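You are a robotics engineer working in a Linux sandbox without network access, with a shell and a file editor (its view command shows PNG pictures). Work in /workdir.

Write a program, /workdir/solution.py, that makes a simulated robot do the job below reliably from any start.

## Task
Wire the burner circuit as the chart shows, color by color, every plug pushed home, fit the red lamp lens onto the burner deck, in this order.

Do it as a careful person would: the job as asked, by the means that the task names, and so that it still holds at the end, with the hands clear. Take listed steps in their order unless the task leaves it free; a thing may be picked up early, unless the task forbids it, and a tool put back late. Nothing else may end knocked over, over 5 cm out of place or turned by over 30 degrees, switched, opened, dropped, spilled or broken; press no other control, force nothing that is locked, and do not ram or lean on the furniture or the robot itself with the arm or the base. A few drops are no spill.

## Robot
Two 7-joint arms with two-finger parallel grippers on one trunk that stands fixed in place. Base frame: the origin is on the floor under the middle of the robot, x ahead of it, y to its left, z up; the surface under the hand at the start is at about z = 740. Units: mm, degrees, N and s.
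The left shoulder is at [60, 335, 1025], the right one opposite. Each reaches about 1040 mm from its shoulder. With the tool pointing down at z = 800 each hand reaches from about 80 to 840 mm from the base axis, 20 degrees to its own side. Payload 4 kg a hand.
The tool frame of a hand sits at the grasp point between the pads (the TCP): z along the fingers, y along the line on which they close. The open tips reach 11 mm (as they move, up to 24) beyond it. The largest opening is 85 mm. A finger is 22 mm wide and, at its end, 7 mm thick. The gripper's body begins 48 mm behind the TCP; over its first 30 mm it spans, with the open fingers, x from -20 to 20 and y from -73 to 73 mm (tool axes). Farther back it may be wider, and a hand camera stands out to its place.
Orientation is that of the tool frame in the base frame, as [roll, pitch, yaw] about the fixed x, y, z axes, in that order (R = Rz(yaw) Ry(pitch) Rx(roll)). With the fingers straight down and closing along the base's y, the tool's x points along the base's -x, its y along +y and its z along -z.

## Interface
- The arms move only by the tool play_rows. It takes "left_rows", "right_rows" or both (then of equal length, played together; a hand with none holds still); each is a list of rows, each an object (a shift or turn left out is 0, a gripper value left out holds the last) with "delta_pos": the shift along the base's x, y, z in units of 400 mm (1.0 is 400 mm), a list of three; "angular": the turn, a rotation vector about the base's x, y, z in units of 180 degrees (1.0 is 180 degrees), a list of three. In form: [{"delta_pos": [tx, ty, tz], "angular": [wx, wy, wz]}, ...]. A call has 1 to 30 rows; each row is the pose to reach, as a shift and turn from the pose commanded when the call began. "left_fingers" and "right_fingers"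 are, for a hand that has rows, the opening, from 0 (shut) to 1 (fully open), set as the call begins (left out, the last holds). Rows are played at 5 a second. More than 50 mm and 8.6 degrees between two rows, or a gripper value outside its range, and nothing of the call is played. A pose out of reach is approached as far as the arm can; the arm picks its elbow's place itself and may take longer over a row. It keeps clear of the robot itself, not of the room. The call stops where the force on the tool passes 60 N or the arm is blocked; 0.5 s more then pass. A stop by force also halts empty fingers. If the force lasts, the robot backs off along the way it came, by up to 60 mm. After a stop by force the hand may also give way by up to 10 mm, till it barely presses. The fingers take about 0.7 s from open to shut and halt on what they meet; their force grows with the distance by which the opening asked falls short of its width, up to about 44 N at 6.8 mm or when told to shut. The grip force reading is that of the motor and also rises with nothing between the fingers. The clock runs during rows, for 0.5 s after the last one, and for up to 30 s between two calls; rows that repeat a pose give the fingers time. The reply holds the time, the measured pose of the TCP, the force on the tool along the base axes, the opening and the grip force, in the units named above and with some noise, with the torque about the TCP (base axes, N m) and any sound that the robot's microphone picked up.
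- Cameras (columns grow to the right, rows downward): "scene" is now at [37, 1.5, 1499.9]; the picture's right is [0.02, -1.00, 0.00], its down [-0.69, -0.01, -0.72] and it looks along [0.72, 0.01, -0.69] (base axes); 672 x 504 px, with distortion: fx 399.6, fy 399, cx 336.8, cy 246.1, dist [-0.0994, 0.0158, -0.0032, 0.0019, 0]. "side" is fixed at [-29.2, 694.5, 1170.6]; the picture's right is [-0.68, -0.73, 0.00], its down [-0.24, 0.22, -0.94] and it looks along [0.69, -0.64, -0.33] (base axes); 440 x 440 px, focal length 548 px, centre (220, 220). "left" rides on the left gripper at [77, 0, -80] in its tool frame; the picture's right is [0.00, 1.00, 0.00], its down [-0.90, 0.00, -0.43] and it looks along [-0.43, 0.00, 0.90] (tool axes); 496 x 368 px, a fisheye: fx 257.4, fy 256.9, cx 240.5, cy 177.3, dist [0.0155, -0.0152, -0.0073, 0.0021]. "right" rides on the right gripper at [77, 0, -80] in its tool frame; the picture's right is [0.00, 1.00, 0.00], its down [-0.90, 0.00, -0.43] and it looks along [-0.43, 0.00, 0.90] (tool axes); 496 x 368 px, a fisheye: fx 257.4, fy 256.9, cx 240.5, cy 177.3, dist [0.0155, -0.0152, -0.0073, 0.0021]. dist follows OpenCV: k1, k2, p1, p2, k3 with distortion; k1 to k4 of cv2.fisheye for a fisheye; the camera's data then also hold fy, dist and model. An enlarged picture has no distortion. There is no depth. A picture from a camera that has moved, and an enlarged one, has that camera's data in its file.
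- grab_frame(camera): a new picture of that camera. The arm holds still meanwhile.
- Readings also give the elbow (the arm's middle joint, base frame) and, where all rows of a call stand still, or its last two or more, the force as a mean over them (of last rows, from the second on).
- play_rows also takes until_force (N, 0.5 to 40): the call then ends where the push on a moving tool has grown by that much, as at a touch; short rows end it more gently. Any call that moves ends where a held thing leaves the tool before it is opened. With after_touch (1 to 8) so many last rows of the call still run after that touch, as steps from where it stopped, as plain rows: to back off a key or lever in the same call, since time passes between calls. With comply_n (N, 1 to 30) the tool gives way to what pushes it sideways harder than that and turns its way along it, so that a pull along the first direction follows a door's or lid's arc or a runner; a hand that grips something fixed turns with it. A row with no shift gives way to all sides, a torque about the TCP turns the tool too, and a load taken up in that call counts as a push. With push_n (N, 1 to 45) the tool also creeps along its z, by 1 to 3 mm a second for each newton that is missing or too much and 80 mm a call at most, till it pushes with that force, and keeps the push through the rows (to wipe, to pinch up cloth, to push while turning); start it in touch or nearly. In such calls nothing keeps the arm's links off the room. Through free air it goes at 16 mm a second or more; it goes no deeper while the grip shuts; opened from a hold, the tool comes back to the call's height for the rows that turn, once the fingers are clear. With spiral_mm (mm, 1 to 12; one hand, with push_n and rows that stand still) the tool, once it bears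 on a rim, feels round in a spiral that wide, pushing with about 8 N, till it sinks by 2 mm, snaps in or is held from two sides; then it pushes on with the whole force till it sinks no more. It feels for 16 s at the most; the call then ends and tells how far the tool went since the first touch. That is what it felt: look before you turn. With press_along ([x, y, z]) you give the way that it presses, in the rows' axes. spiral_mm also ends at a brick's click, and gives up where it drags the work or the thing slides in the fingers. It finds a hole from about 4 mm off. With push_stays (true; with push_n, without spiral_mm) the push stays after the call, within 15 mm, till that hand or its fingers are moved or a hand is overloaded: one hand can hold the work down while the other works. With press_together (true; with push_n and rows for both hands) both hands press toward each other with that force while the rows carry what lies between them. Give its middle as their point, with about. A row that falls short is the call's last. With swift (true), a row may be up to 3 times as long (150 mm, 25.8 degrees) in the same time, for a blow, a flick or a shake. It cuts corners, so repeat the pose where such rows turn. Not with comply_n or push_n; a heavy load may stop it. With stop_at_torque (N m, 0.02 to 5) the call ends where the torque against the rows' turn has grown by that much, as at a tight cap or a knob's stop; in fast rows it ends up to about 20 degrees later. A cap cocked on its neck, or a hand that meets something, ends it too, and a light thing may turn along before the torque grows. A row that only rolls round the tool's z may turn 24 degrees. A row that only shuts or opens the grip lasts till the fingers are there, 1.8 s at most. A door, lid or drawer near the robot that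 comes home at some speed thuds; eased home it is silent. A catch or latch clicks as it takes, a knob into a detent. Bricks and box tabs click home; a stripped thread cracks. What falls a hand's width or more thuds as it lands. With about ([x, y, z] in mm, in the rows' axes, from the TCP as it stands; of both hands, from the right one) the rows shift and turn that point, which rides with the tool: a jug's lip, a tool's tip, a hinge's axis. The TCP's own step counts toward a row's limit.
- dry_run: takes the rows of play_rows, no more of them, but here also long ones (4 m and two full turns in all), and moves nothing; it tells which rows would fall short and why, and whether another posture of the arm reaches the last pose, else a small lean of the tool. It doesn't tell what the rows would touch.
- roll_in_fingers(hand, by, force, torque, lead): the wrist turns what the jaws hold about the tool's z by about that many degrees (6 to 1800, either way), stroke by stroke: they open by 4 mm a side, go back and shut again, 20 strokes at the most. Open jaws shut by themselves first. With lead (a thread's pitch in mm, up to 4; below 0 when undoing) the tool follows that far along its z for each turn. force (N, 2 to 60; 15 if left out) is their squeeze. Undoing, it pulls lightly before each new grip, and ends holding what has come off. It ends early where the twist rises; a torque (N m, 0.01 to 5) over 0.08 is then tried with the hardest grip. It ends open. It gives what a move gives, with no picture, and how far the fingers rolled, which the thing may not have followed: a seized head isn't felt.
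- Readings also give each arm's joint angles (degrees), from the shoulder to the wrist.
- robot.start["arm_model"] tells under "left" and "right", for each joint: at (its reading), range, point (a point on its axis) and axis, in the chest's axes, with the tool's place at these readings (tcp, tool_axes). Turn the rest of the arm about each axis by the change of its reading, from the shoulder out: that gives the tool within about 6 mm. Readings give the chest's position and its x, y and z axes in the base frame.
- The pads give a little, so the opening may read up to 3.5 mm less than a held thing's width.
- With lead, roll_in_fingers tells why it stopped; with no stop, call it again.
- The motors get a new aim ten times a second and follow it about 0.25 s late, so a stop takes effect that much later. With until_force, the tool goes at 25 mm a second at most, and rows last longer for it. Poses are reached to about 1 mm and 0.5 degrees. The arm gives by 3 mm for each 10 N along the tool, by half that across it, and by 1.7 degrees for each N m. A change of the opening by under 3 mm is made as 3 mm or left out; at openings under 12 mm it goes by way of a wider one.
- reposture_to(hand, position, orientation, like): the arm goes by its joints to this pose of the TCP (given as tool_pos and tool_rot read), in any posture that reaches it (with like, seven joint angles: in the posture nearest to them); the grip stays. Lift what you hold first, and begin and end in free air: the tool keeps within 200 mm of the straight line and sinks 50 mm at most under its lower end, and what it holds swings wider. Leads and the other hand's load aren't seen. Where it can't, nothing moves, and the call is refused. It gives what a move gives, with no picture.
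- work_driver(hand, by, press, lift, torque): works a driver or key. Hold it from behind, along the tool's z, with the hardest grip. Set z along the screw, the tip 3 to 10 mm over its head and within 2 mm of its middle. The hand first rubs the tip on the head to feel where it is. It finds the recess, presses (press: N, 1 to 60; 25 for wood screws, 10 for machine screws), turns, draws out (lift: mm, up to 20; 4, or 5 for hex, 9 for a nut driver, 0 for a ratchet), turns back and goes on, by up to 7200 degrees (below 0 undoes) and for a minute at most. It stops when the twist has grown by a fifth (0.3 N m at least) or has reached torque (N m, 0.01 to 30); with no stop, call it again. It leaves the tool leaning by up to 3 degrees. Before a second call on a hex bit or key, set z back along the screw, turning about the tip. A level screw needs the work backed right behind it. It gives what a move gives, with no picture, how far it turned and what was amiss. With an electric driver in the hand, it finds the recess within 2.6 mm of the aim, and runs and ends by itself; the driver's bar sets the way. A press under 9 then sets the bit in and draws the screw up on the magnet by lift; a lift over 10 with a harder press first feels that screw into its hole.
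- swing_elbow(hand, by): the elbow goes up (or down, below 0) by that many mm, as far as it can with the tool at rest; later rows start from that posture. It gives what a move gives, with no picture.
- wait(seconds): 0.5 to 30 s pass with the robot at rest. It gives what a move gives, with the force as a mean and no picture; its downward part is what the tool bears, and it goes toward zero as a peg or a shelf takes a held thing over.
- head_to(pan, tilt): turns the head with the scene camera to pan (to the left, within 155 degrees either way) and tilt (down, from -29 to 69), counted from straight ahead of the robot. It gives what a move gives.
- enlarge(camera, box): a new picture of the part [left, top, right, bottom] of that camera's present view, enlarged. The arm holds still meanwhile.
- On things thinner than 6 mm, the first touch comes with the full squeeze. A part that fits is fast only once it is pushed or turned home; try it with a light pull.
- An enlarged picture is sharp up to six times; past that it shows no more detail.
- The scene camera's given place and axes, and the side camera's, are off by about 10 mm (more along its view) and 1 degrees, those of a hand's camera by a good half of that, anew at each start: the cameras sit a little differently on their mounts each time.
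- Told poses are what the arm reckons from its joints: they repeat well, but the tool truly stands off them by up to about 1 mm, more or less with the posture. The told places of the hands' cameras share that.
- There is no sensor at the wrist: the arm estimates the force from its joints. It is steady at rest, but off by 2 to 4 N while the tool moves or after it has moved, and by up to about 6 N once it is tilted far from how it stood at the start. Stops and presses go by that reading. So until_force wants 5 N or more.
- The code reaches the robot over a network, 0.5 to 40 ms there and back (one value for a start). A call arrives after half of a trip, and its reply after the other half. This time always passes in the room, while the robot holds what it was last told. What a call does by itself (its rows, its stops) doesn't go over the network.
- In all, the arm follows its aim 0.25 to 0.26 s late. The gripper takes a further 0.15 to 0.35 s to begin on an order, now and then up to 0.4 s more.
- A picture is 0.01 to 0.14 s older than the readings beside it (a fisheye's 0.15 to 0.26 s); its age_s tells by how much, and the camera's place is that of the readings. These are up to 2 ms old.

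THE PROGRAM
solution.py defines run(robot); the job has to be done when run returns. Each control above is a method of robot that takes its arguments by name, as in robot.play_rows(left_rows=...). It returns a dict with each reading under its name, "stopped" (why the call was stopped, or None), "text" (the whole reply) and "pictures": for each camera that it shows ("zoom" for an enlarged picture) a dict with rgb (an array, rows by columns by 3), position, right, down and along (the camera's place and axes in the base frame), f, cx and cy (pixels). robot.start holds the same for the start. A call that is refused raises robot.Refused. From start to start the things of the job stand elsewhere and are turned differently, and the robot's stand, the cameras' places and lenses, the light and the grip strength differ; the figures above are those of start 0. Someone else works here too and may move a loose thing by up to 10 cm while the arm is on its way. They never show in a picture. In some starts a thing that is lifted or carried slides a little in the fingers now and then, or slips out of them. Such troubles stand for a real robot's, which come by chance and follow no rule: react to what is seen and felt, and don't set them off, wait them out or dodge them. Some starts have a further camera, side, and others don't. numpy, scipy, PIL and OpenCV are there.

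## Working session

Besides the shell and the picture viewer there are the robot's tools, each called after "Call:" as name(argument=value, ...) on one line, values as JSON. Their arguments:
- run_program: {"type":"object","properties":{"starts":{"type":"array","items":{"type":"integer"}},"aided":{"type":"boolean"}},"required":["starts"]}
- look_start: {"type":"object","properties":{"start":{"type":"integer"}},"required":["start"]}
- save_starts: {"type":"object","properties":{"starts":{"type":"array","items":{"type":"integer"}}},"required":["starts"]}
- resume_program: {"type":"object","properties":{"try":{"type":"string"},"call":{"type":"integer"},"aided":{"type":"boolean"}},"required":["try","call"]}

Start 0 reads:
clock: 0.0
left_tool_pos: [430.8, 160.0, 1101.9]
left_tool_rot: [180.0, -0.1, 180.0]
left_ft_force: [0.0, 0.0, 0.0]
left_moment: [0.0, 0.0, 0.0]
left_grip_width: 85.1
left_finger_force: 0.0
left_joint angles: [1.0, 15.6, -31.9, 80.4, 8.1, 86.3, 147.5]
left_elbow: [170.1, 334.1, 1431.1]
right_tool_pos: [507.7, -194.2, 1010.8]
right_tool_rot: [180.0, 0.0, 180.0]
right_ft_force: [0.0, 0.0, 0.0]
right_moment: [0.0, 0.0, 0.0]
right_grip_width: 85.1
right_finger_force: 0.0
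right_joint angles: [-13.6, 31.7, -50.6, 82.2, 24.6, 77.6, 142.0]
right_elbow: [269.0, -387.9, 1385.2]
chest position: [0.0, 0.1, 1024.7]
chest axes: [[1.0, 0.0, 0.0], [0.0, 1.0, 0.0], [0.0, 0.0, 1.0]]
head pan, tilt: [0.9, 44.0]
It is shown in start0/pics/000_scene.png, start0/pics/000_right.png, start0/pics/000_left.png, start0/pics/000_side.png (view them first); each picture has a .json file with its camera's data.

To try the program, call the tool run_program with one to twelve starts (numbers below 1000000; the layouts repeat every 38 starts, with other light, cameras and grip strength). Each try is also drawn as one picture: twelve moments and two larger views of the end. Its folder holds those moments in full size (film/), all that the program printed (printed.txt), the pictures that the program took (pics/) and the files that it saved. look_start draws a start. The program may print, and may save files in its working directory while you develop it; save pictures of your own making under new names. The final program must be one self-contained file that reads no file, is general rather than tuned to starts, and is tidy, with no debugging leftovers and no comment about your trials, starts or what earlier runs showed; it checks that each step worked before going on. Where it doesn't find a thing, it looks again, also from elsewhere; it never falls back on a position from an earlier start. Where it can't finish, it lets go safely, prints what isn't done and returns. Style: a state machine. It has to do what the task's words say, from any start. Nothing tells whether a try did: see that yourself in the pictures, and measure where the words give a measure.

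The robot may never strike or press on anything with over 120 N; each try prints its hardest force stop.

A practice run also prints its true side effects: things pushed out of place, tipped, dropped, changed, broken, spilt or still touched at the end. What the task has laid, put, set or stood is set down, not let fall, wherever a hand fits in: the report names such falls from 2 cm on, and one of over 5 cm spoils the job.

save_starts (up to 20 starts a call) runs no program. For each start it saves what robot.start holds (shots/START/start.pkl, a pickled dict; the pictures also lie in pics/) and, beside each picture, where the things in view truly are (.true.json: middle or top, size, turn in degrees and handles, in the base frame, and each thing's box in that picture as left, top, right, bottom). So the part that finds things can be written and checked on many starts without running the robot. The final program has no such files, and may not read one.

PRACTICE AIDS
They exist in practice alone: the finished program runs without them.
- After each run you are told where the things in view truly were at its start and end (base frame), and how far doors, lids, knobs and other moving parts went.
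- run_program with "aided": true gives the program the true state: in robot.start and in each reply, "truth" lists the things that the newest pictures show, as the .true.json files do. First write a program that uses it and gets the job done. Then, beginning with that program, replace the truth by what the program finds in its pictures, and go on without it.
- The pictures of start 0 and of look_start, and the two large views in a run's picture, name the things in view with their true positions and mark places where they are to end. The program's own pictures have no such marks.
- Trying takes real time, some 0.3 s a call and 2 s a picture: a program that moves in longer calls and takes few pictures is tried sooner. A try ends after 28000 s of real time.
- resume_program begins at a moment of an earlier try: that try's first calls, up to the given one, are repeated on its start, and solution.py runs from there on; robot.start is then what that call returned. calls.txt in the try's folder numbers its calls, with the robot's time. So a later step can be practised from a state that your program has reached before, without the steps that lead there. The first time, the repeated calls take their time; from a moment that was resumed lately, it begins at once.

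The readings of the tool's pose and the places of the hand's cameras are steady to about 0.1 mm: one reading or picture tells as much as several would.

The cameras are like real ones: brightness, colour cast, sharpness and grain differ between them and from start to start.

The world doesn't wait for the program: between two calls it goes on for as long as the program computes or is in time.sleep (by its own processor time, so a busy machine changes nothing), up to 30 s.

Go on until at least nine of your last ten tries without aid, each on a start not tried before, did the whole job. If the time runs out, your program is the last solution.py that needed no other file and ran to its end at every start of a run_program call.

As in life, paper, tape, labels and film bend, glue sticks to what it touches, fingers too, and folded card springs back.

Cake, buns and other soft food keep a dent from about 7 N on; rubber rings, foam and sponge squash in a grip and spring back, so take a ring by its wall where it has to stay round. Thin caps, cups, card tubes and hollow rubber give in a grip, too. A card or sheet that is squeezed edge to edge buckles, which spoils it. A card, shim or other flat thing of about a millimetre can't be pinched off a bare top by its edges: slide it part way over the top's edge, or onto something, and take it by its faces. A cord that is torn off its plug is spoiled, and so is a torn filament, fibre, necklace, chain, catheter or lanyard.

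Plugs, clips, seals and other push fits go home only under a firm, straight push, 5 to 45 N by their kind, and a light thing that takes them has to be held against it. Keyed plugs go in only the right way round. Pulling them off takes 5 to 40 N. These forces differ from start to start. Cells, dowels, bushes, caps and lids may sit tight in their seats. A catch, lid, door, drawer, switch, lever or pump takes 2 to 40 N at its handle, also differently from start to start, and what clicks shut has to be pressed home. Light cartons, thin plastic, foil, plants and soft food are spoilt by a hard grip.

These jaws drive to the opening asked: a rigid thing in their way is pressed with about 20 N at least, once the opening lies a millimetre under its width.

```bash
cd /workdir; ls -laR . | head -60; cat start0/pics/*.json
```

```text
.:
total 16
drwxr-xr-x  4 agent agent 4096 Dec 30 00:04 .
drwxr-xr-x 22 root  root  4096 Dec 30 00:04 ..
drwxr-xr-x  2 agent agent 4096 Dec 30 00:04 pics
drwxr-xr-x  3 agent agent 4096 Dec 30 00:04 start0

./pics:
total 8
drwxr-xr-x 2 agent agent 4096 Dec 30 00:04 .
drwxr-xr-x 4 agent agent 4096 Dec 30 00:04 ..

./start0:
total 12
drwxr-xr-x 3 agent agent 4096 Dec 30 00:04 .
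drwxr-xr-x 4 agent agent 4096 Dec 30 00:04 ..
drwxr-xr-x 2 agent agent 4096 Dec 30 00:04 pics

./start0/pics:
total 1412
drwxr-xr-x 2 agent agent   4096 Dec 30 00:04 .
drwxr-xr-x 3 agent agent   4096 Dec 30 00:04 ..
-rw-r--r-- 1 agent agent    272 Jan  1  1970 000_left.json
-rw-r--r-- 1 agent agent 269704 Jan  1  1970 000_left.png
-rw-r--r-- 1 agent agent    272 Jan  1  1970 000_right.json
-rw-r--r-- 1 agent agent 300660 Jan  1  1970 000_right.png
-rw-r--r-- 1 agent agent    271 Jan  1  1970 000_scene.json
-rw-r--r-- 1 agent agent 546281 Jan  1  1970 000_scene.png
-rw-r--r-- 1 agent agent    197 Jan  1  1970 000_side.json
-rw-r--r-- 1 agent agent 298925 Jan  1  1970 000_side.png
{"position": [353.5, 160.3, 1182.7], "right": [-0.0005, 1.0, -0.0016], "down": [0.9026, 0.0011, 0.4304], "along": [0.4304, -0.0012, -0.9026], "f": 257.4, "cx": 240.5, "cy": 177.3, "fy": 256.9, "dist": [0.0155, -0.0152, -0.0073, 0.0021], "model": "fisheye", "age_s": 0.223}{"position": [431.1, -194.2, 1090.8], "right": [0.0002, 1.0, -0.0008], "down": [0.9021, 0.0001, 0.4314], "along": [0.4314, -0.0009, -0.9021], "f": 257.4, "cx": 240.5, "cy": 177.3, "fy": 256.9, "dist": [0.0155, -0.0152, -0.0073, 0.0021], "model": "fisheye", "age_s": 0.158}{"position": [37.0, 1.5, 1499.9], "right": [0.0163, -0.9999, 0.0], "down": [-0.694, -0.0113, -0.7199], "along": [0.7198, 0.0117, -0.6941], "f": 399.6, "cx": 336.8, "cy": 246.1, "fy": 399.0, "dist": [-0.0994, 0.0158, -0.0032, 0.0019, 0], "model": "radial", "age_s": 0.086}{"position": [-29.2, 694.5, 1170.6], "right": [-0.6801, -0.7332, 0.0], "down": [-0.2408, 0.2233, -0.9445], "along": [0.6925, -0.6423, -0.3284], "f": 547.8, "cx": 220.0, "cy": 220.0, "age_s": 0.117}
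```

View /workdir/start0/pics/000_scene.png

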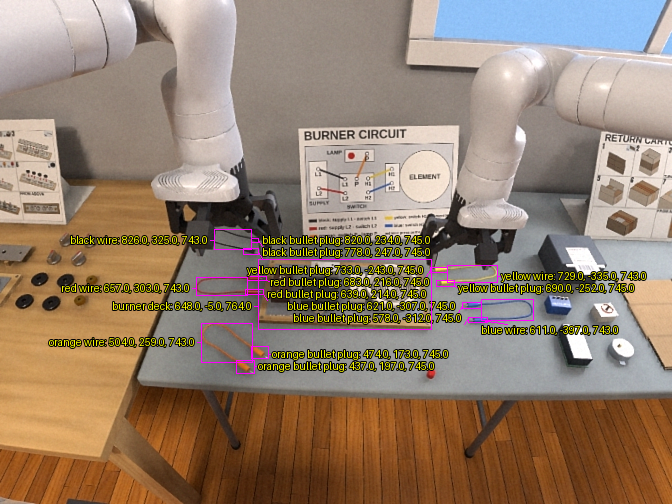

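View /workdir/start0/pics/000_right.png

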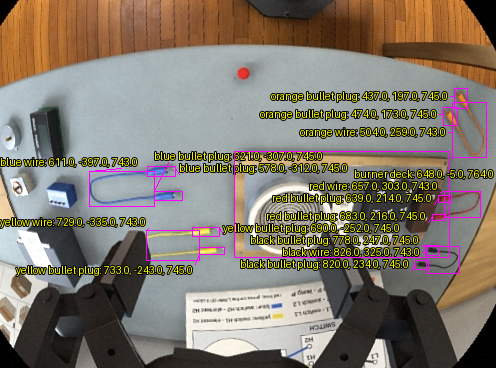

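View /workdir/start0/pics/000_left.png

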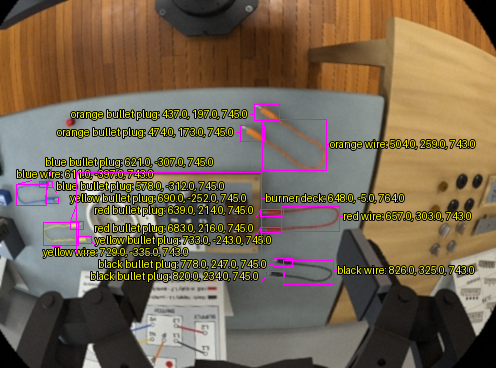

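View /workdir/start0/pics/000_side.png

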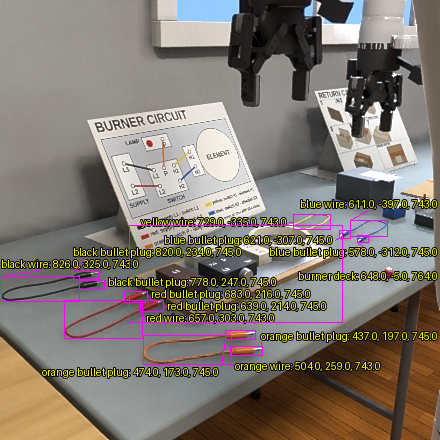

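Call:
save_starts(starts=[0,1,2,3,4,5,6,7,8,9,10,11,12,13,14,15,16,17,18,19])

```text
shots/0: start.pkl, pics/000_scene.true.json, pics/000_right.true.json, pics/000_left.true.json, pics/000_side.true.json
shots/1: start.pkl, pics/000_scene.true.json, pics/000_right.true.json, pics/000_left.true.json, pics/000_side.true.json
shots/2: start.pkl, pics/000_scene.true.json, pics/000_right.true.json, pics/000_left.true.json, pics/000_side.true.json
shots/3: start.pkl, pics/000_scene.true.json, pics/000_right.true.json, pics/000_left.true.json, pics/000_side.true.json
shots/4: start.pkl, pics/000_scene.true.json, pics/000_right.true.json, pics/000_left.true.json, pics/000_side.true.json
shots/5: start.pkl, pics/000_scene.true.json, pics/000_right.true.json, pics/000_left.true.json, pics/000_side.true.json
shots/6: start.pkl, pics/000_scene.true.json, pics/000_right.true.json, pics/000_left.true.json, pics/000_side.true.json
shots/7: start.pkl, pics/000_scene.true.json, pics/000_right.true.json, pics/000_left.true.json, pics/000_side.true.json
shots/8: start.pkl, pics/000_scene.true.json, pics/000_right.true.json, pics/000_left.true.json, pics/000_side.true.json
shots/9: start.pkl, pics/000_scene.true.json, pics/000_right.true.json, pics/000_left.true.json, pics/000_side.true.json
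shots/10: start.pkl, pics/000_scene.true.json, pics/000_right.true.json, pics/000_left.true.json, pics/000_side.true.json
shots/11: start.pkl, pics/000_scene.true.json, pics/000_right.true.json, pics/000_left.true.json, pics/000_side.true.json
shots/12: start.pkl, pics/000_scene.true.json, pics/000_right.true.json, pics/000_left.true.json, pics/000_side.true.json
shots/13: start.pkl, pics/000_scene.true.json, pics/000_right.true.json, pics/000_left.true.json, pics/000_side.true.json
shots/14: start.pkl, pics/000_scene.true.json, pics/000_right.true.json, pics/000_left.true.json, pics/000_side.true.json
shots/15: start.pkl, pics/000_scene.true.json, pics/000_right.true.json, pics/000_left.true.json, pics/000_side.true.json
shots/16: start.pkl, pics/000_scene.true.json, pics/000_right.true.json, pics/000_left.true.json, pics/000_side.true.json
shots/17: start.pkl, pics/000_scene.true.json, pics/000_right.true.json, pics/000_left.true.json, pics/000_side.true.json
shots/18: start.pkl, pics/000_scene.true.json, pics/000_right.true.json, pics/000_left.true.json, pics/000_side.true.json
shots/19: start.pkl, pics/000_scene.true.json, pics/000_right.true.json, pics/000_left.true.json, pics/000_side.true.json
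```

```bash
cd /workdir; nproc; free -g; python3 -c "
import sys,numpy,scipy,cv2,PIL;print(sys.version,numpy.__version__,scipy.__version__,cv2.__version__,PIL.__version__)"; pip list 2>/dev/null
```

```text
2
               total        used        free      shared  buff/cache   available
Mem:               3           0           3           0           0           3
Swap:              0           0           0
3.13.15 (main, Aug  5 2026, 12:25:43) [GCC 15.3.0] 2.3.5 1.16.1 4.12.0 12.3.0
```

Call:
save_starts(starts=[20,21,22,23,24,25,26,27,28,29,30,31,32,33,34,35,36,37])

```text
shots/20: start.pkl, pics/000_scene.true.json, pics/000_right.true.json, pics/000_left.true.json, pics/000_side.true.json
shots/21: start.pkl, pics/000_scene.true.json, pics/000_right.true.json, pics/000_left.true.json, pics/000_side.true.json
shots/22: start.pkl, pics/000_scene.true.json, pics/000_right.true.json, pics/000_left.true.json, pics/000_side.true.json
shots/23: start.pkl, pics/000_scene.true.json, pics/000_right.true.json, pics/000_left.true.json, pics/000_side.true.json
shots/24: start.pkl, pics/000_scene.true.json, pics/000_right.true.json, pics/000_left.true.json, pics/000_side.true.json
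shots/25: start.pkl, pics/000_scene.true.json, pics/000_right.true.json, pics/000_left.true.json, pics/000_side.true.json
shots/26: start.pkl, pics/000_scene.true.json, pics/000_right.true.json, pics/000_left.true.json, pics/000_side.true.json
shots/27: start.pkl, pics/000_scene.true.json, pics/000_right.true.json, pics/000_left.true.json, pics/000_side.true.json
shots/28: start.pkl, pics/000_scene.true.json, pics/000_right.true.json, pics/000_left.true.json, pics/000_side.true.json
shots/29: start.pkl, pics/000_scene.true.json, pics/000_right.true.json, pics/000_left.true.json, pics/000_side.true.json
shots/30: start.pkl, pics/000_scene.true.json, pics/000_right.true.json, pics/000_left.true.json, pics/000_side.true.json
shots/31: start.pkl, pics/000_scene.true.json, pics/000_right.true.json, pics/000_left.true.json, pics/000_side.true.json
shots/32: start.pkl, pics/000_scene.true.json, pics/000_right.true.json, pics/000_left.true.json, pics/000_side.true.json
shots/33: start.pkl, pics/000_scene.true.json, pics/000_right.true.json, pics/000_left.true.json, pics/000_side.true.json
shots/34: start.pkl, pics/000_scene.true.json, pics/000_right.true.json, pics/000_left.true.json, pics/000_side.true.json
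shots/35: start.pkl, pics/000_scene.true.json, pics/000_right.true.json, pics/000_left.true.json, pics/000_side.true.json
shots/36: start.pkl, pics/000_scene.true.json, pics/000_right.true.json, pics/000_left.true.json, pics/000_side.true.json
shots/37: start.pkl, pics/000_scene.true.json, pics/000_right.true.json, pics/000_left.true.json, pics/000_side.true.json
```

```bash
cd /workdir; ls shots/0 shots/0/pics; cat shots/0/pics/000_scene.true.json; echo; python3 -c "
import pickle
s=pickle.load(open('shots/0/start.pkl','rb'))
for k,v in s.items():
    if k=='pictures':
        for c,p in v.items(): print(c,{a:(b if a!='rgb' else b.shape) for a,b in p.items()})
    else: print(k,repr(v))
"
```

```text
shots/0:
pics
start.pkl

shots/0/pics:
000_left.json
000_left.png
000_left.true.json
000_right.json
000_right.png
000_right.true.json
000_scene.json
000_scene.png
000_scene.true.json
000_side.json
000_side.png
000_side.true.json
{"time_s": 0.0, "things": [{"name": "black wire", "centre": [826.0, 325.0, 743.0], "corners": [[784.0, 267.0, 745.0], [826.0, 254.0, 745.0], [857.0, 369.0, 742.0], [827.0, 381.0, 742.0]], "top_z": 745.0, "box": [214, 229, 251, 249]}, {"name": "black bullet plug", "centre": [778.0, 247.0, 745.0], "size": [11.0, 11.0, 46.0], "yaw": 157.0, "tilt": 90, "foot_top_z": [740.0, 751.0], "box": [243, 248, 258, 254]}, {"name": "black bullet plug", "centre": [820.0, 234.0, 745.0], "size": [11.0, 11.0, 46.0], "yaw": -13.0, "tilt": 90, "foot_top_z": [740.0, 751.0], "box": [251, 238, 258, 242]}, {"name": "red wire", "centre": [657.0, 303.0, 743.0], "corners": [[638.0, 354.0, 742.0], [638.0, 235.0, 745.0], [682.0, 237.0, 745.0], [668.0, 357.0, 742.0]], "top_z": 745.0, "box": [196, 277, 247, 295]}, {"name": "red bullet plug", "centre": [639.0, 214.0, 745.0], "size":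 [11.0, 11.0, 46.0], "yaw": 179.0, "tilt": 90, "foot_top_z": [740.0, 751.0], "box": [245, 289, 263, 294]}, {"name": "red bullet plug", "centre": [683.0, 216.0, 745.0], "size": [11.0, 11.0, 46.0], "yaw": 12.0, "tilt": 90, "foot_top_z": [740.0, 751.0], "box": [247, 276, 266, 280]}, {"name": "orange wire", "centre": [504.0, 259.0, 743.0], "corners": [[448.0, 214.0, 745.0], [485.0, 190.0, 745.0], [544.0, 293.0, 742.0], [513.0, 310.0, 742.0]], "top_z": 745.0, "box": [201, 323, 252, 362]}, {"name": "orange bullet plug", "centre": [437.0, 197.0, 745.0], "size": [11.0, 11.0, 46.0], "yaw": -26.0, "tilt": 90, "foot_top_z": [740.0, 751.0], "box": [236, 360, 254, 373]}, {"name": "orange bullet plug", "centre": [474.0, 173.0, 745.0], "size": [11.0, 11.0, 46.0], "yaw": -30.0, "tilt": 90, "foot_top_z": [740.0, 751.0], "box": [251, 346, 268, 358]}, {"name": "yellow wire", "centre": [729.0, -335.0, 743.0], "corners": [[694.0, -272.0, 745.0], [724.0, -392.0, 742.0], [757.0, -383.0, 742.0], [737.0, -264.0, 745.0]], "top_z": 745.0, "box": [447, 265, 497, 282]}, {"name": "yellow bullet plug", "centre": [690.0, -252.0, 745.0], "size": [11.0, 11.0, 46.0], "yaw": 15.0, "tilt": 90, "foot_top_z": [740.0, 751.0], "box": [436, 280, 454, 286]}, {"name": "yellow bullet plug", "centre": [733.0, -243.0, 745.0], "size": [11.0, 11.0, 46.0], "yaw": 15.0, "tilt": 90, "foot_top_z": [740.0, 751.0], "box": [430, 267, 447, 272]}, {"name": "blue wire", "centre": [611.0, -397.0, 743.0], "corners": [[580.0, -333.0, 745.0], [601.0, -449.0, 742.0], [636.0, -447.0, 742.0], [624.0, -327.0, 745.0]], "top_z": 745.0, "box": [481, 299, 533, 320]}, {"name": "blue bullet plug", "centre": [578.0, -312.0, 745.0], "size": [11.0, 11.0, 46.0], "yaw": 171.0, "tilt": 90, "foot_top_z": [740.0, 751.0], "box": [468, 317, 487, 322]},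 {"name": "blue bullet plug", "centre": [621.0, -307.0, 745.0], "size": [11.0, 11.0, 46.0], "yaw": 19.0, "tilt": 90, "foot_top_z": [740.0, 751.0], "box": [462, 302, 481, 308]}, {"name": "burner deck", "centre": [648.0, -5.0, 764.0], "size": [390.0, 190.0, 48.0], "yaw": -90.0, "tilt": 0, "foot_top_z": [740.0, 788.0], "box": [258, 259, 431, 329]}]}
stopped None
text 'clock: 0.0\nleft_tool_pos: [430.8, 160.0, 1101.9]\nleft_tool_rot: [180.0, -0.1, 180.0]\nleft_ft_force: [0.0, 0.0, 0.0]\nleft_moment: [0.0, 0.0, 0.0]\nleft_grip_width: 85.1\nleft_finger_force: 0.0\nleft_joint angles: [1.0, 15.6, -31.9, 80.4, 8.1, 86.3, 147.5]\nleft_elbow: [170.1, 334.1, 1431.1]\nright_tool_pos: [507.7, -194.2, 1010.8]\nright_tool_rot: [180.0, 0.0, 180.0]\nright_ft_force: [0.0, 0.0, 0.0]\nright_moment: [0.0, 0.0, 0.0]\nright_grip_width: 85.1\nright_finger_force: 0.0\nright_joint angles: [-13.6, 31.7, -50.6, 82.2, 24.6, 77.6, 142.0]\nright_elbow: [269.0, -387.9, 1385.2]\nchest position: [0.0, 0.1, 1024.7]\nchest axes: [[1.0, 0.0, 0.0], [0.0, 1.0, 0.0], [0.0, 0.0, 1.0]]\nhead pan, tilt: [0.9, 44.0]'
clock 0.0
left_tool_pos [430.8, 160.0, 1101.9]
left_tool_rot [180.0, -0.1, 180.0]
left_ft_force [0.0, 0.0, 0.0]
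left_moment [0.0, 0.0, 0.0]
left_grip_width 85.1
left_finger_force 0.0
left_joint angles [1.0, 15.6, -31.9, 80.4, 8.1, 86.3, 147.5]
left_elbow [170.1, 334.1, 1431.1]
right_tool_pos [507.7, -194.2, 1010.8]
right_tool_rot [180.0, 0.0, 180.0]
right_ft_force [0.0, 0.0, 0.0]
right_moment [0.0, 0.0, 0.0]
right_grip_width 85.1
right_finger_force 0.0
right_joint angles [-13.6, 31.7, -50.6, 82.2, 24.6, 77.6, 142.0]
right_elbow [269.0, -387.9, 1385.2]
chest position [0.0, 0.1, 1024.7]
chest axes [[1.0, 0.0, 0.0], [0.0, 1.0, 0.0], [0.0, 0.0, 1.0]]
head pan, tilt [0.9, 44.0]
scene {'position': array([  37. ,    1.5, 1499.9]), 'right': array([ 0.0163, -0.9999,  0.    ]), 'down': array([-0.694 , -0.0113, -0.7199]), 'along': array([ 0.7198,  0.0117, -0.6941]), 'f': 399.6, 'cx': 336.8, 'cy': 246.1, 'fy': 399.0, 'dist': array([-0.0994,  0.0158, -0.0032,  0.0019,  0.    ]), 'model': 'radial', 'age_s': 0.086, 'rgb': (504, 672, 3)}
right {'position': array([ 431.1, -194.2, 1090.8]), 'right': array([ 2.e-04,  1.e+00, -8.e-04]), 'down': array([9.021e-01, 1.000e-04, 4.314e-01]), 'along': array([ 4.314e-01, -9.000e-04, -9.021e-01]), 'f': 257.4, 'cx': 240.5, 'cy': 177.3, 'fy': 256.9, 'dist': array([ 0.0155, -0.0152, -0.0073,  0.0021]), 'model': 'fisheye', 'age_s': 0.158, 'rgb': (368, 496, 3)}
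left {'position': array([ 353.5,  160.3, 1182.7]), 'right': array([-5.0e-04,  1.0e+00, -1.6e-03]), 'down': array([0.9026, 0.0011, 0.4304]), 'along': array([ 0.4304, -0.0012, -0.9026]), 'f': 257.4, 'cx': 240.5, 'cy': 177.3, 'fy': 256.9, 'dist': array([ 0.0155, -0.0152, -0.0073,  0.0021]), 'model': 'fisheye', 'age_s': 0.223, 'rgb': (368, 496, 3)}
side {'position': array([ -29.2,  694.5, 1170.6]), 'right': array([-0.6801, -0.7332,  0.    ]), 'down': array([-0.2408,  0.2233, -0.9445]), 'along': array([ 0.6925, -0.6423, -0.3284]), 'f': 547.8, 'cx': 220.0, 'cy': 220.0, 'age_s': 0.117, 'rgb': (440, 440, 3)}
arm_model {'left': {'at': [0.99, 15.59, -31.94, 80.44, 8.13, 86.31, 147.45], 'range': [[-175.0, 175.0], [-126.0, 126.0], [-175.0, 175.0], [2.0, 145.0], [-175.0, 175.0], [-117.0, 117.0], [-175.0, 175.0]], 'point': [[60.0, 330.0, -128.4], [60.1, 335.4, 0.0], [116.7, 340.8, 202.6], [169.9, 334.4, 406.2], [342.0, 217.3, 393.6], [431.0, 160.3, 386.7], [430.7, 160.1, 219.3]], 'axis': [[0.0, 0.0, -1.0], [0.0173, 0.9999, 0.0], [0.2687, -0.0047, 0.9632], [0.5242, 0.8397, -0.1421], [0.8415, -0.5363, -0.0648], [0.5374, 0.8434, -0.0011], [-0.0011, -0.0006, -1.0]], 'slides': [False, False, False, False, False, False, False], 'tcp': [430.6, 160.0, 77.2], 'tool_axes': [[-1.0, -0.0008, 0.0011], [-0.0008, 1.0, -0.0006], [-0.0011, -0.0006, -1.0]]}, 'right': {'at': [-13.6, 31.7, -50.61, 82.21, 24.57, 77.58, 141.98], 'range': [[-175.0, 175.0], [-126.0, 126.0], [-175.0, 175.0], [2.0, 145.0], [-175.0, 175.0], [-117.0, 117.0], [-175.0, 175.0]], 'point': [[60.0, -330.0, -128.4], [58.7, -335.2, 0.0], [164.7, -367.4, 179.0], [269.0, -388.5, 360.6], [426.2, -258.2, 318.4], [507.6, -194.3, 295.6], [507.5, -194.1, 128.1]], 'axis': [[0.0, 0.0, 1.0], [0.2351, 0.972, 0.0], [-0.5107, 0.1236, -0.8508], [-0.4899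, 0.7714, 0.4061], [-0.7693, -0.6017, 0.215], [-0.6161, 0.7877, 0.0], [-0.0002, -0.0001, 1.0]], 'slides': [False, False, False, False, False, False, False], 'tcp': [507.5, -194.1, -13.9], 'tool_axes': [[-1.0, -0.0002, -0.0002], [-0.0002, 1.0, 0.0001], [0.0002, 0.0001, -1.0]]}}
```

View /workdir/shots/0/pics/000_scene.png

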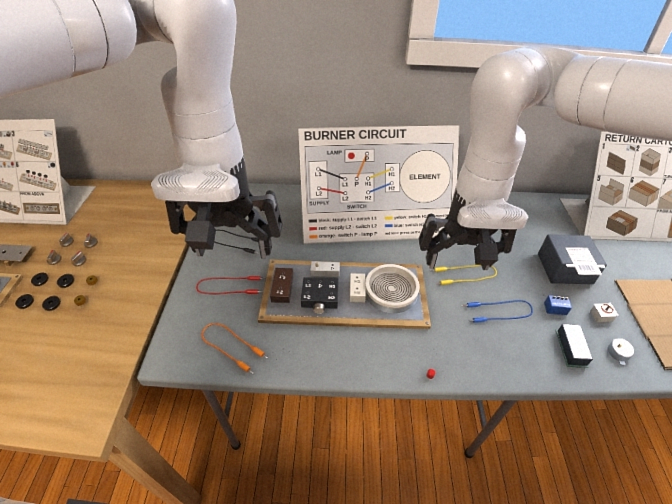

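```bash
cd /workdir; mkdir -p dev view; cat > dev/montage.py <<'E'
import sys,cv2,numpy as np
def montage(ims,cols,labels=None):
    h=max(i.shape[0] for i in ims);w=max(i.shape[1] for i in ims)
    rows=(len(ims)+cols-1)//cols
    M=np.zeros((rows*h,cols*w,3),np.uint8)
    for k,i in enumerate(ims):
        i=i.copy()
        if labels: cv2.putText(i,str(labels[k]),(4,16),0,0.55,(0,255,255),2)
        M[(k//cols)*h:(k//cols)*h+i.shape[0],(k%cols)*w:(k%cols)*w+i.shape[1]]=i
    return M
E
python3 - <<'E'
import sys; sys.path.insert(0,'dev')
from montage import *
for a in (0,1,2):
    r=list(range(a*12+1,a*12+13))
    ims=[cv2.imread(f'shots/{s}/pics/000_scene.png')[90:440,70:620] for s in r]
    cv2.imwrite(f'view/m{a}.png',montage(ims,3,r))
import json,pickle
for s in range(38):
    t=json.load(open(f'shots/{s}/pics/000_scene.true.json'))['things']
    st=pickle.load(open(f'shots/{s}/start.pkl','rb'))
    d=[x for x in t if x['name']=='burner deck'][0]
    print(s,d['centre'],d['yaw'],d['size'],list(st['pictures']),[(x['name'][:3],[int(v) for v in x['centre'][:2]]) for x in t if 'wire' in x['name'] or 'lens' in x['name']], st['chest position'])
E
```

```text
0 [648.0, -5.0, 764.0] -90.0 [390.0, 190.0, 48.0] ['scene', 'right', 'left', 'side'] [('bla', [826, 325]), ('red', [657, 303]), ('ora', [504, 259]), ('yel', [729, -335]), ('blu', [611, -397])] [0.0, 0.1, 1024.7]
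1 [598.0, 45.0, 764.0] -90.0 [390.0, 190.0, 48.0] ['scene', 'right', 'left', 'side'] [('bla', [665, 360]), ('red', [404, 305]), ('ora', [586, 381]), ('yel', [786, -256]), ('blu', [555, -325])] [-0.2, -0.1, 1025.0]
2 [598.0, 45.0, 764.0] -90.0 [390.0, 190.0, 48.0] ['scene', 'right', 'left', 'side'] [('bla', [661, 382]), ('red', [619, 412]), ('ora', [396, 269]), ('yel', [671, -334]), ('blu', [437, -301])] [0.1, -0.0, 1024.6]
3 [598.0, -55.0, 764.0] -90.0 [390.0, 190.0, 48.0] ['scene', 'right', 'left', 'side'] [('bla', [694, 280]), ('red', [561, 270]), ('ora', [510, 298]), ('yel', [677, -405]), ('blu', [585, -366])] [0.0, 0.1, 1024.8]
4 [648.0, -5.0, 764.0] -90.0 [390.0, 190.0, 48.0] ['scene', 'right', 'left', 'side'] [('bla', [740, 323]), ('red', [627, 381]), ('ora', [639, 313]), ('yel', [722, -328]), ('blu', [638, -390])] [0.1, 0.1, 1025.0]
5 [598.0, -55.0, 764.0] -90.0 [390.0, 190.0, 48.0] ['scene', 'right', 'left', 'side'] [('bla', [807, 272]), ('red', [613, 297]), ('ora', [544, 273]), ('yel', [619, -446]), ('blu', [682, -375])] [-0.1, 0.0, 1024.7]
6 [648.0, -55.0, 764.0] -90.0 [390.0, 190.0, 48.0] ['scene', 'right', 'left', 'side'] [('bla', [765, 312]), ('red', [659, 245]), ('ora', [510, 267]), ('yel', [758, -398]), ('blu', [611, -389])] [-0.1, -0.0, 1024.9]
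7 [648.0, 95.0, 764.0] -90.0 [390.0, 190.0, 48.0] ['scene', 'right', 'left', 'side'] [('bla', [703, 424]), ('red', [610, 475]), ('ora', [553, 460]), ('yel', [701, -284]), ('blu', [498, -196])] [0.1, -0.1, 1024.8]
8 [498.0, 45.0, 764.0] -90.0 [390.0, 190.0, 48.0] ['scene', 'right', 'left', 'side'] [('bla', [630, 341]), ('red', [458, 382]), ('ora', [299, 339]), ('yel', [547, -266]), ('blu', [415, -280])] [0.0, -0.1, 1024.9]
9 [598.0, -55.0, 764.0] -90.0 [390.0, 190.0, 48.0] ['scene', 'right', 'left', 'side'] [('bla', [655, 314]), ('red', [474, 185]), ('ora', [425, 296]), ('yel', [642, -404]), ('blu', [585, -403])] [0.1, -0.0, 1025.0]
10 [648.0, -5.0, 764.0] -90.0 [390.0, 190.0, 48.0] ['scene', 'right', 'left', 'side'] [('bla', [759, 250]), ('red', [616, 318]), ('ora', [518, 393]), ('yel', [720, -349]), ('blu', [504, -338])] [-0.1, 0.0, 1024.9]
11 [598.0, -55.0, 764.0] -90.0 [390.0, 190.0, 48.0] ['scene', 'right', 'left', 'side'] [('bla', [693, 283]), ('red', [421, 204]), ('ora', [576, 259]), ('yel', [710, -356]), ('blu', [577, -433])] [-0.1, -0.1, 1024.7]
12 [598.0, 45.0, 764.0] -90.0 [390.0, 190.0, 48.0] ['scene', 'right', 'left', 'side'] [('bla', [672, 404]), ('red', [586, 366]), ('ora', [480, 277]), ('yel', [620, -306]), ('blu', [510, -259])] [0.0, 0.1, 1024.9]
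13 [648.0, -5.0, 764.0] -90.0 [390.0, 190.0, 48.0] ['scene', 'right', 'left', 'side'] [('bla', [743, 350]), ('red', [617, 311]), ('ora', [548, 323]), ('yel', [715, -394]), ('blu', [575, -370])] [0.1, -0.1, 1024.9]
14 [598.0, -55.0, 764.0] -90.0 [390.0, 190.0, 48.0] ['scene', 'right', 'left', 'side'] [('bla', [707, 314]), ('red', [651, 260]), ('ora', [408, 251]), ('yel', [634, -445]), ('blu', [500, -292])] [0.0, -0.0, 1024.7]
15 [648.0, -5.0, 764.0] -90.0 [390.0, 190.0, 48.0] ['scene', 'right', 'left', 'side'] [('bla', [835, 359]), ('red', [457, 201]), ('ora', [470, 365]), ('yel', [747, -320]), ('blu', [475, -222])] [-0.0, -0.0, 1024.7]
16 [648.0, -5.0, 764.0] -90.0 [390.0, 190.0, 48.0] ['scene', 'right', 'left', 'side'] [('bla', [709, 362]), ('red', [606, 380]), ('ora', [499, 288]), ('yel', [743, -389]), ('blu', [563, -389])] [-0.1, 0.0, 1024.8]
17 [648.0, -5.0, 764.0] -90.0 [390.0, 190.0, 48.0] ['scene', 'right', 'left', 'side'] [('bla', [816, 212]), ('red', [675, 355]), ('ora', [455, 279]), ('yel', [798, -281]), ('blu', [579, -361])] [-0.0, 0.1, 1024.9]
18 [598.0, 45.0, 764.0] -90.0 [390.0, 190.0, 48.0] ['scene', 'right', 'left', 'side'] [('bla', [652, 431]), ('red', [588, 370]), ('ora', [412, 381]), ('yel', [777, -286]), ('blu', [573, -268])] [0.1, -0.0, 1024.9]
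19 [598.0, 45.0, 764.0] -90.0 [390.0, 190.0, 48.0] ['scene', 'right', 'left', 'side'] [('bla', [671, 376]), ('red', [575, 395]), ('ora', [449, 360]), ('yel', [704, -264]), ('blu', [577, -351])] [-0.0, 0.1, 1024.8]
20 [648.0, -5.0, 764.0] -90.0 [390.0, 190.0, 48.0] ['scene', 'right', 'left', 'side'] [('bla', [702, 299]), ('red', [635, 369]), ('ora', [471, 323]), ('yel', [722, -360]), ('blu', [499, -350])] [-0.1, -0.1, 1024.7]
21 [648.0, -5.0, 764.0] -90.0 [390.0, 190.0, 48.0] ['scene', 'right', 'left', 'side'] [('bla', [755, 344]), ('red', [638, 376]), ('ora', [571, 345]), ('yel', [801, -367]), ('blu', [486, -345])] [0.1, 0.2, 1024.9]
22 [598.0, 45.0, 764.0] -90.0 [390.0, 190.0, 48.0] ['scene', 'right', 'left', 'side'] [('bla', [699, 384]), ('red', [564, 386]), ('ora', [403, 383]), ('yel', [800, -223]), ('blu', [432, -302])] [-0.1, -0.1, 1024.7]
23 [598.0, -55.0, 764.0] -90.0 [390.0, 190.0, 48.0] ['scene', 'right', 'left', 'side'] [('bla', [673, 267]), ('red', [554, 283]), ('ora', [457, 307]), ('yel', [730, -316]), ('blu', [567, -429])] [0.0, 0.1, 1024.8]
24 [548.0, 45.0, 764.0] -90.0 [390.0, 190.0, 48.0] ['scene', 'right', 'left', 'side'] [('bla', [686, 338]), ('red', [507, 419]), ('ora', [528, 357]), ('yel', [609, -309]), ('blu', [499, -303])] [0.1, 0.0, 1024.8]
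25 [648.0, -5.0, 764.0] -90.0 [390.0, 190.0, 48.0] ['scene', 'right', 'left', 'side'] [('bla', [697, 371]), ('red', [611, 304]), ('ora', [495, 326]), ('yel', [703, -357]), ('blu', [538, -339])] [-0.0, 0.0, 1024.8]
26 [648.0, -5.0, 764.0] -90.0 [390.0, 190.0, 48.0] ['scene', 'right', 'left', 'side'] [('bla', [788, 242]), ('red', [585, 342]), ('ora', [513, 219]), ('yel', [706, -329]), ('blu', [632, -348])] [-0.3, -0.0, 1024.8]
27 [648.0, -5.0, 764.0] -90.0 [390.0, 190.0, 48.0] ['scene', 'right', 'left', 'side'] [('bla', [693, 322]), ('red', [619, 380]), ('ora', [429, 248]), ('yel', [680, -342]), ('blu', [455, -271])] [0.3, 0.0, 1024.8]
28 [598.0, 45.0, 764.0] -90.0 [390.0, 190.0, 48.0] ['scene', 'right', 'left', 'side'] [('bla', [785, 321]), ('red', [614, 441]), ('ora', [549, 374]), ('yel', [822, -246]), ('blu', [519, -262])] [-0.2, -0.0, 1024.8]
29 [598.0, -55.0, 764.0] -90.0 [390.0, 190.0, 48.0] ['scene', 'right', 'left', 'side'] [('bla', [650, 278]), ('red', [506, 318]), ('ora', [376, 266]), ('yel', [739, -362]), ('blu', [565, -369])] [-0.0, -0.0, 1024.9]
30 [648.0, 45.0, 764.0] -90.0 [390.0, 190.0, 48.0] ['scene', 'right', 'left', 'side'] [('bla', [809, 356]), ('red', [617, 402]), ('ora', [438, 280]), ('yel', [765, -262]), ('blu', [466, -287])] [-0.1, 0.2, 1024.6]
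31 [498.0, 45.0, 764.0] -90.0 [390.0, 190.0, 48.0] ['scene', 'right', 'left', 'side'] [('bla', [594, 422]), ('red', [424, 400]), ('ora', [315, 303]), ('yel', [618, -267]), ('blu', [367, -298])] [0.1, 0.0, 1024.8]
32 [648.0, -5.0, 764.0] -90.0 [390.0, 190.0, 48.0] ['scene', 'right', 'left', 'side'] [('bla', [707, 369]), ('red', [638, 356]), ('ora', [538, 320]), ('yel', [814, -337]), ('blu', [653, -315])] [-0.1, 0.1, 1024.7]
33 [598.0, 45.0, 764.0] -90.0 [390.0, 190.0, 48.0] ['scene', 'right', 'left', 'side'] [('bla', [700, 348]), ('red', [601, 426]), ('ora', [398, 383]), ('yel', [723, -315]), ('blu', [539, -295])] [0.1, -0.0, 1024.8]
34 [648.0, -5.0, 764.0] -90.0 [390.0, 190.0, 48.0] ['scene', 'right', 'left', 'side'] [('bla', [784, 336]), ('red', [545, 242]), ('ora', [447, 341]), ('yel', [718, -394]), ('blu', [603, -352])] [-0.0, -0.2, 1024.9]
35 [598.0, 45.0, 764.0] -90.0 [390.0, 190.0, 48.0] ['scene', 'right', 'left', 'side'] [('bla', [679, 374]), ('red', [570, 440]), ('ora', [549, 416]), ('yel', [756, -327]), ('blu', [585, -283])] [0.1, -0.0, 1024.8]
36 [648.0, -105.0, 764.0] -90.0 [390.0, 190.0, 48.0] ['scene', 'right', 'left', 'side'] [('bla', [755, 227]), ('red', [632, 254]), ('ora', [490, 113]), ('yel', [766, -446]), ('blu', [629, -461])] [0.0, -0.2, 1024.8]
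37 [648.0, 95.0, 764.0] -90.0 [390.0, 190.0, 48.0] ['scene', 'right', 'left', 'side'] [('bla', [697, 453]), ('red', [620, 483]), ('ora', [484, 334]), ('yel', [669, -266]), ('blu', [590, -293])] [-0.1, 0.1, 1024.8]
```

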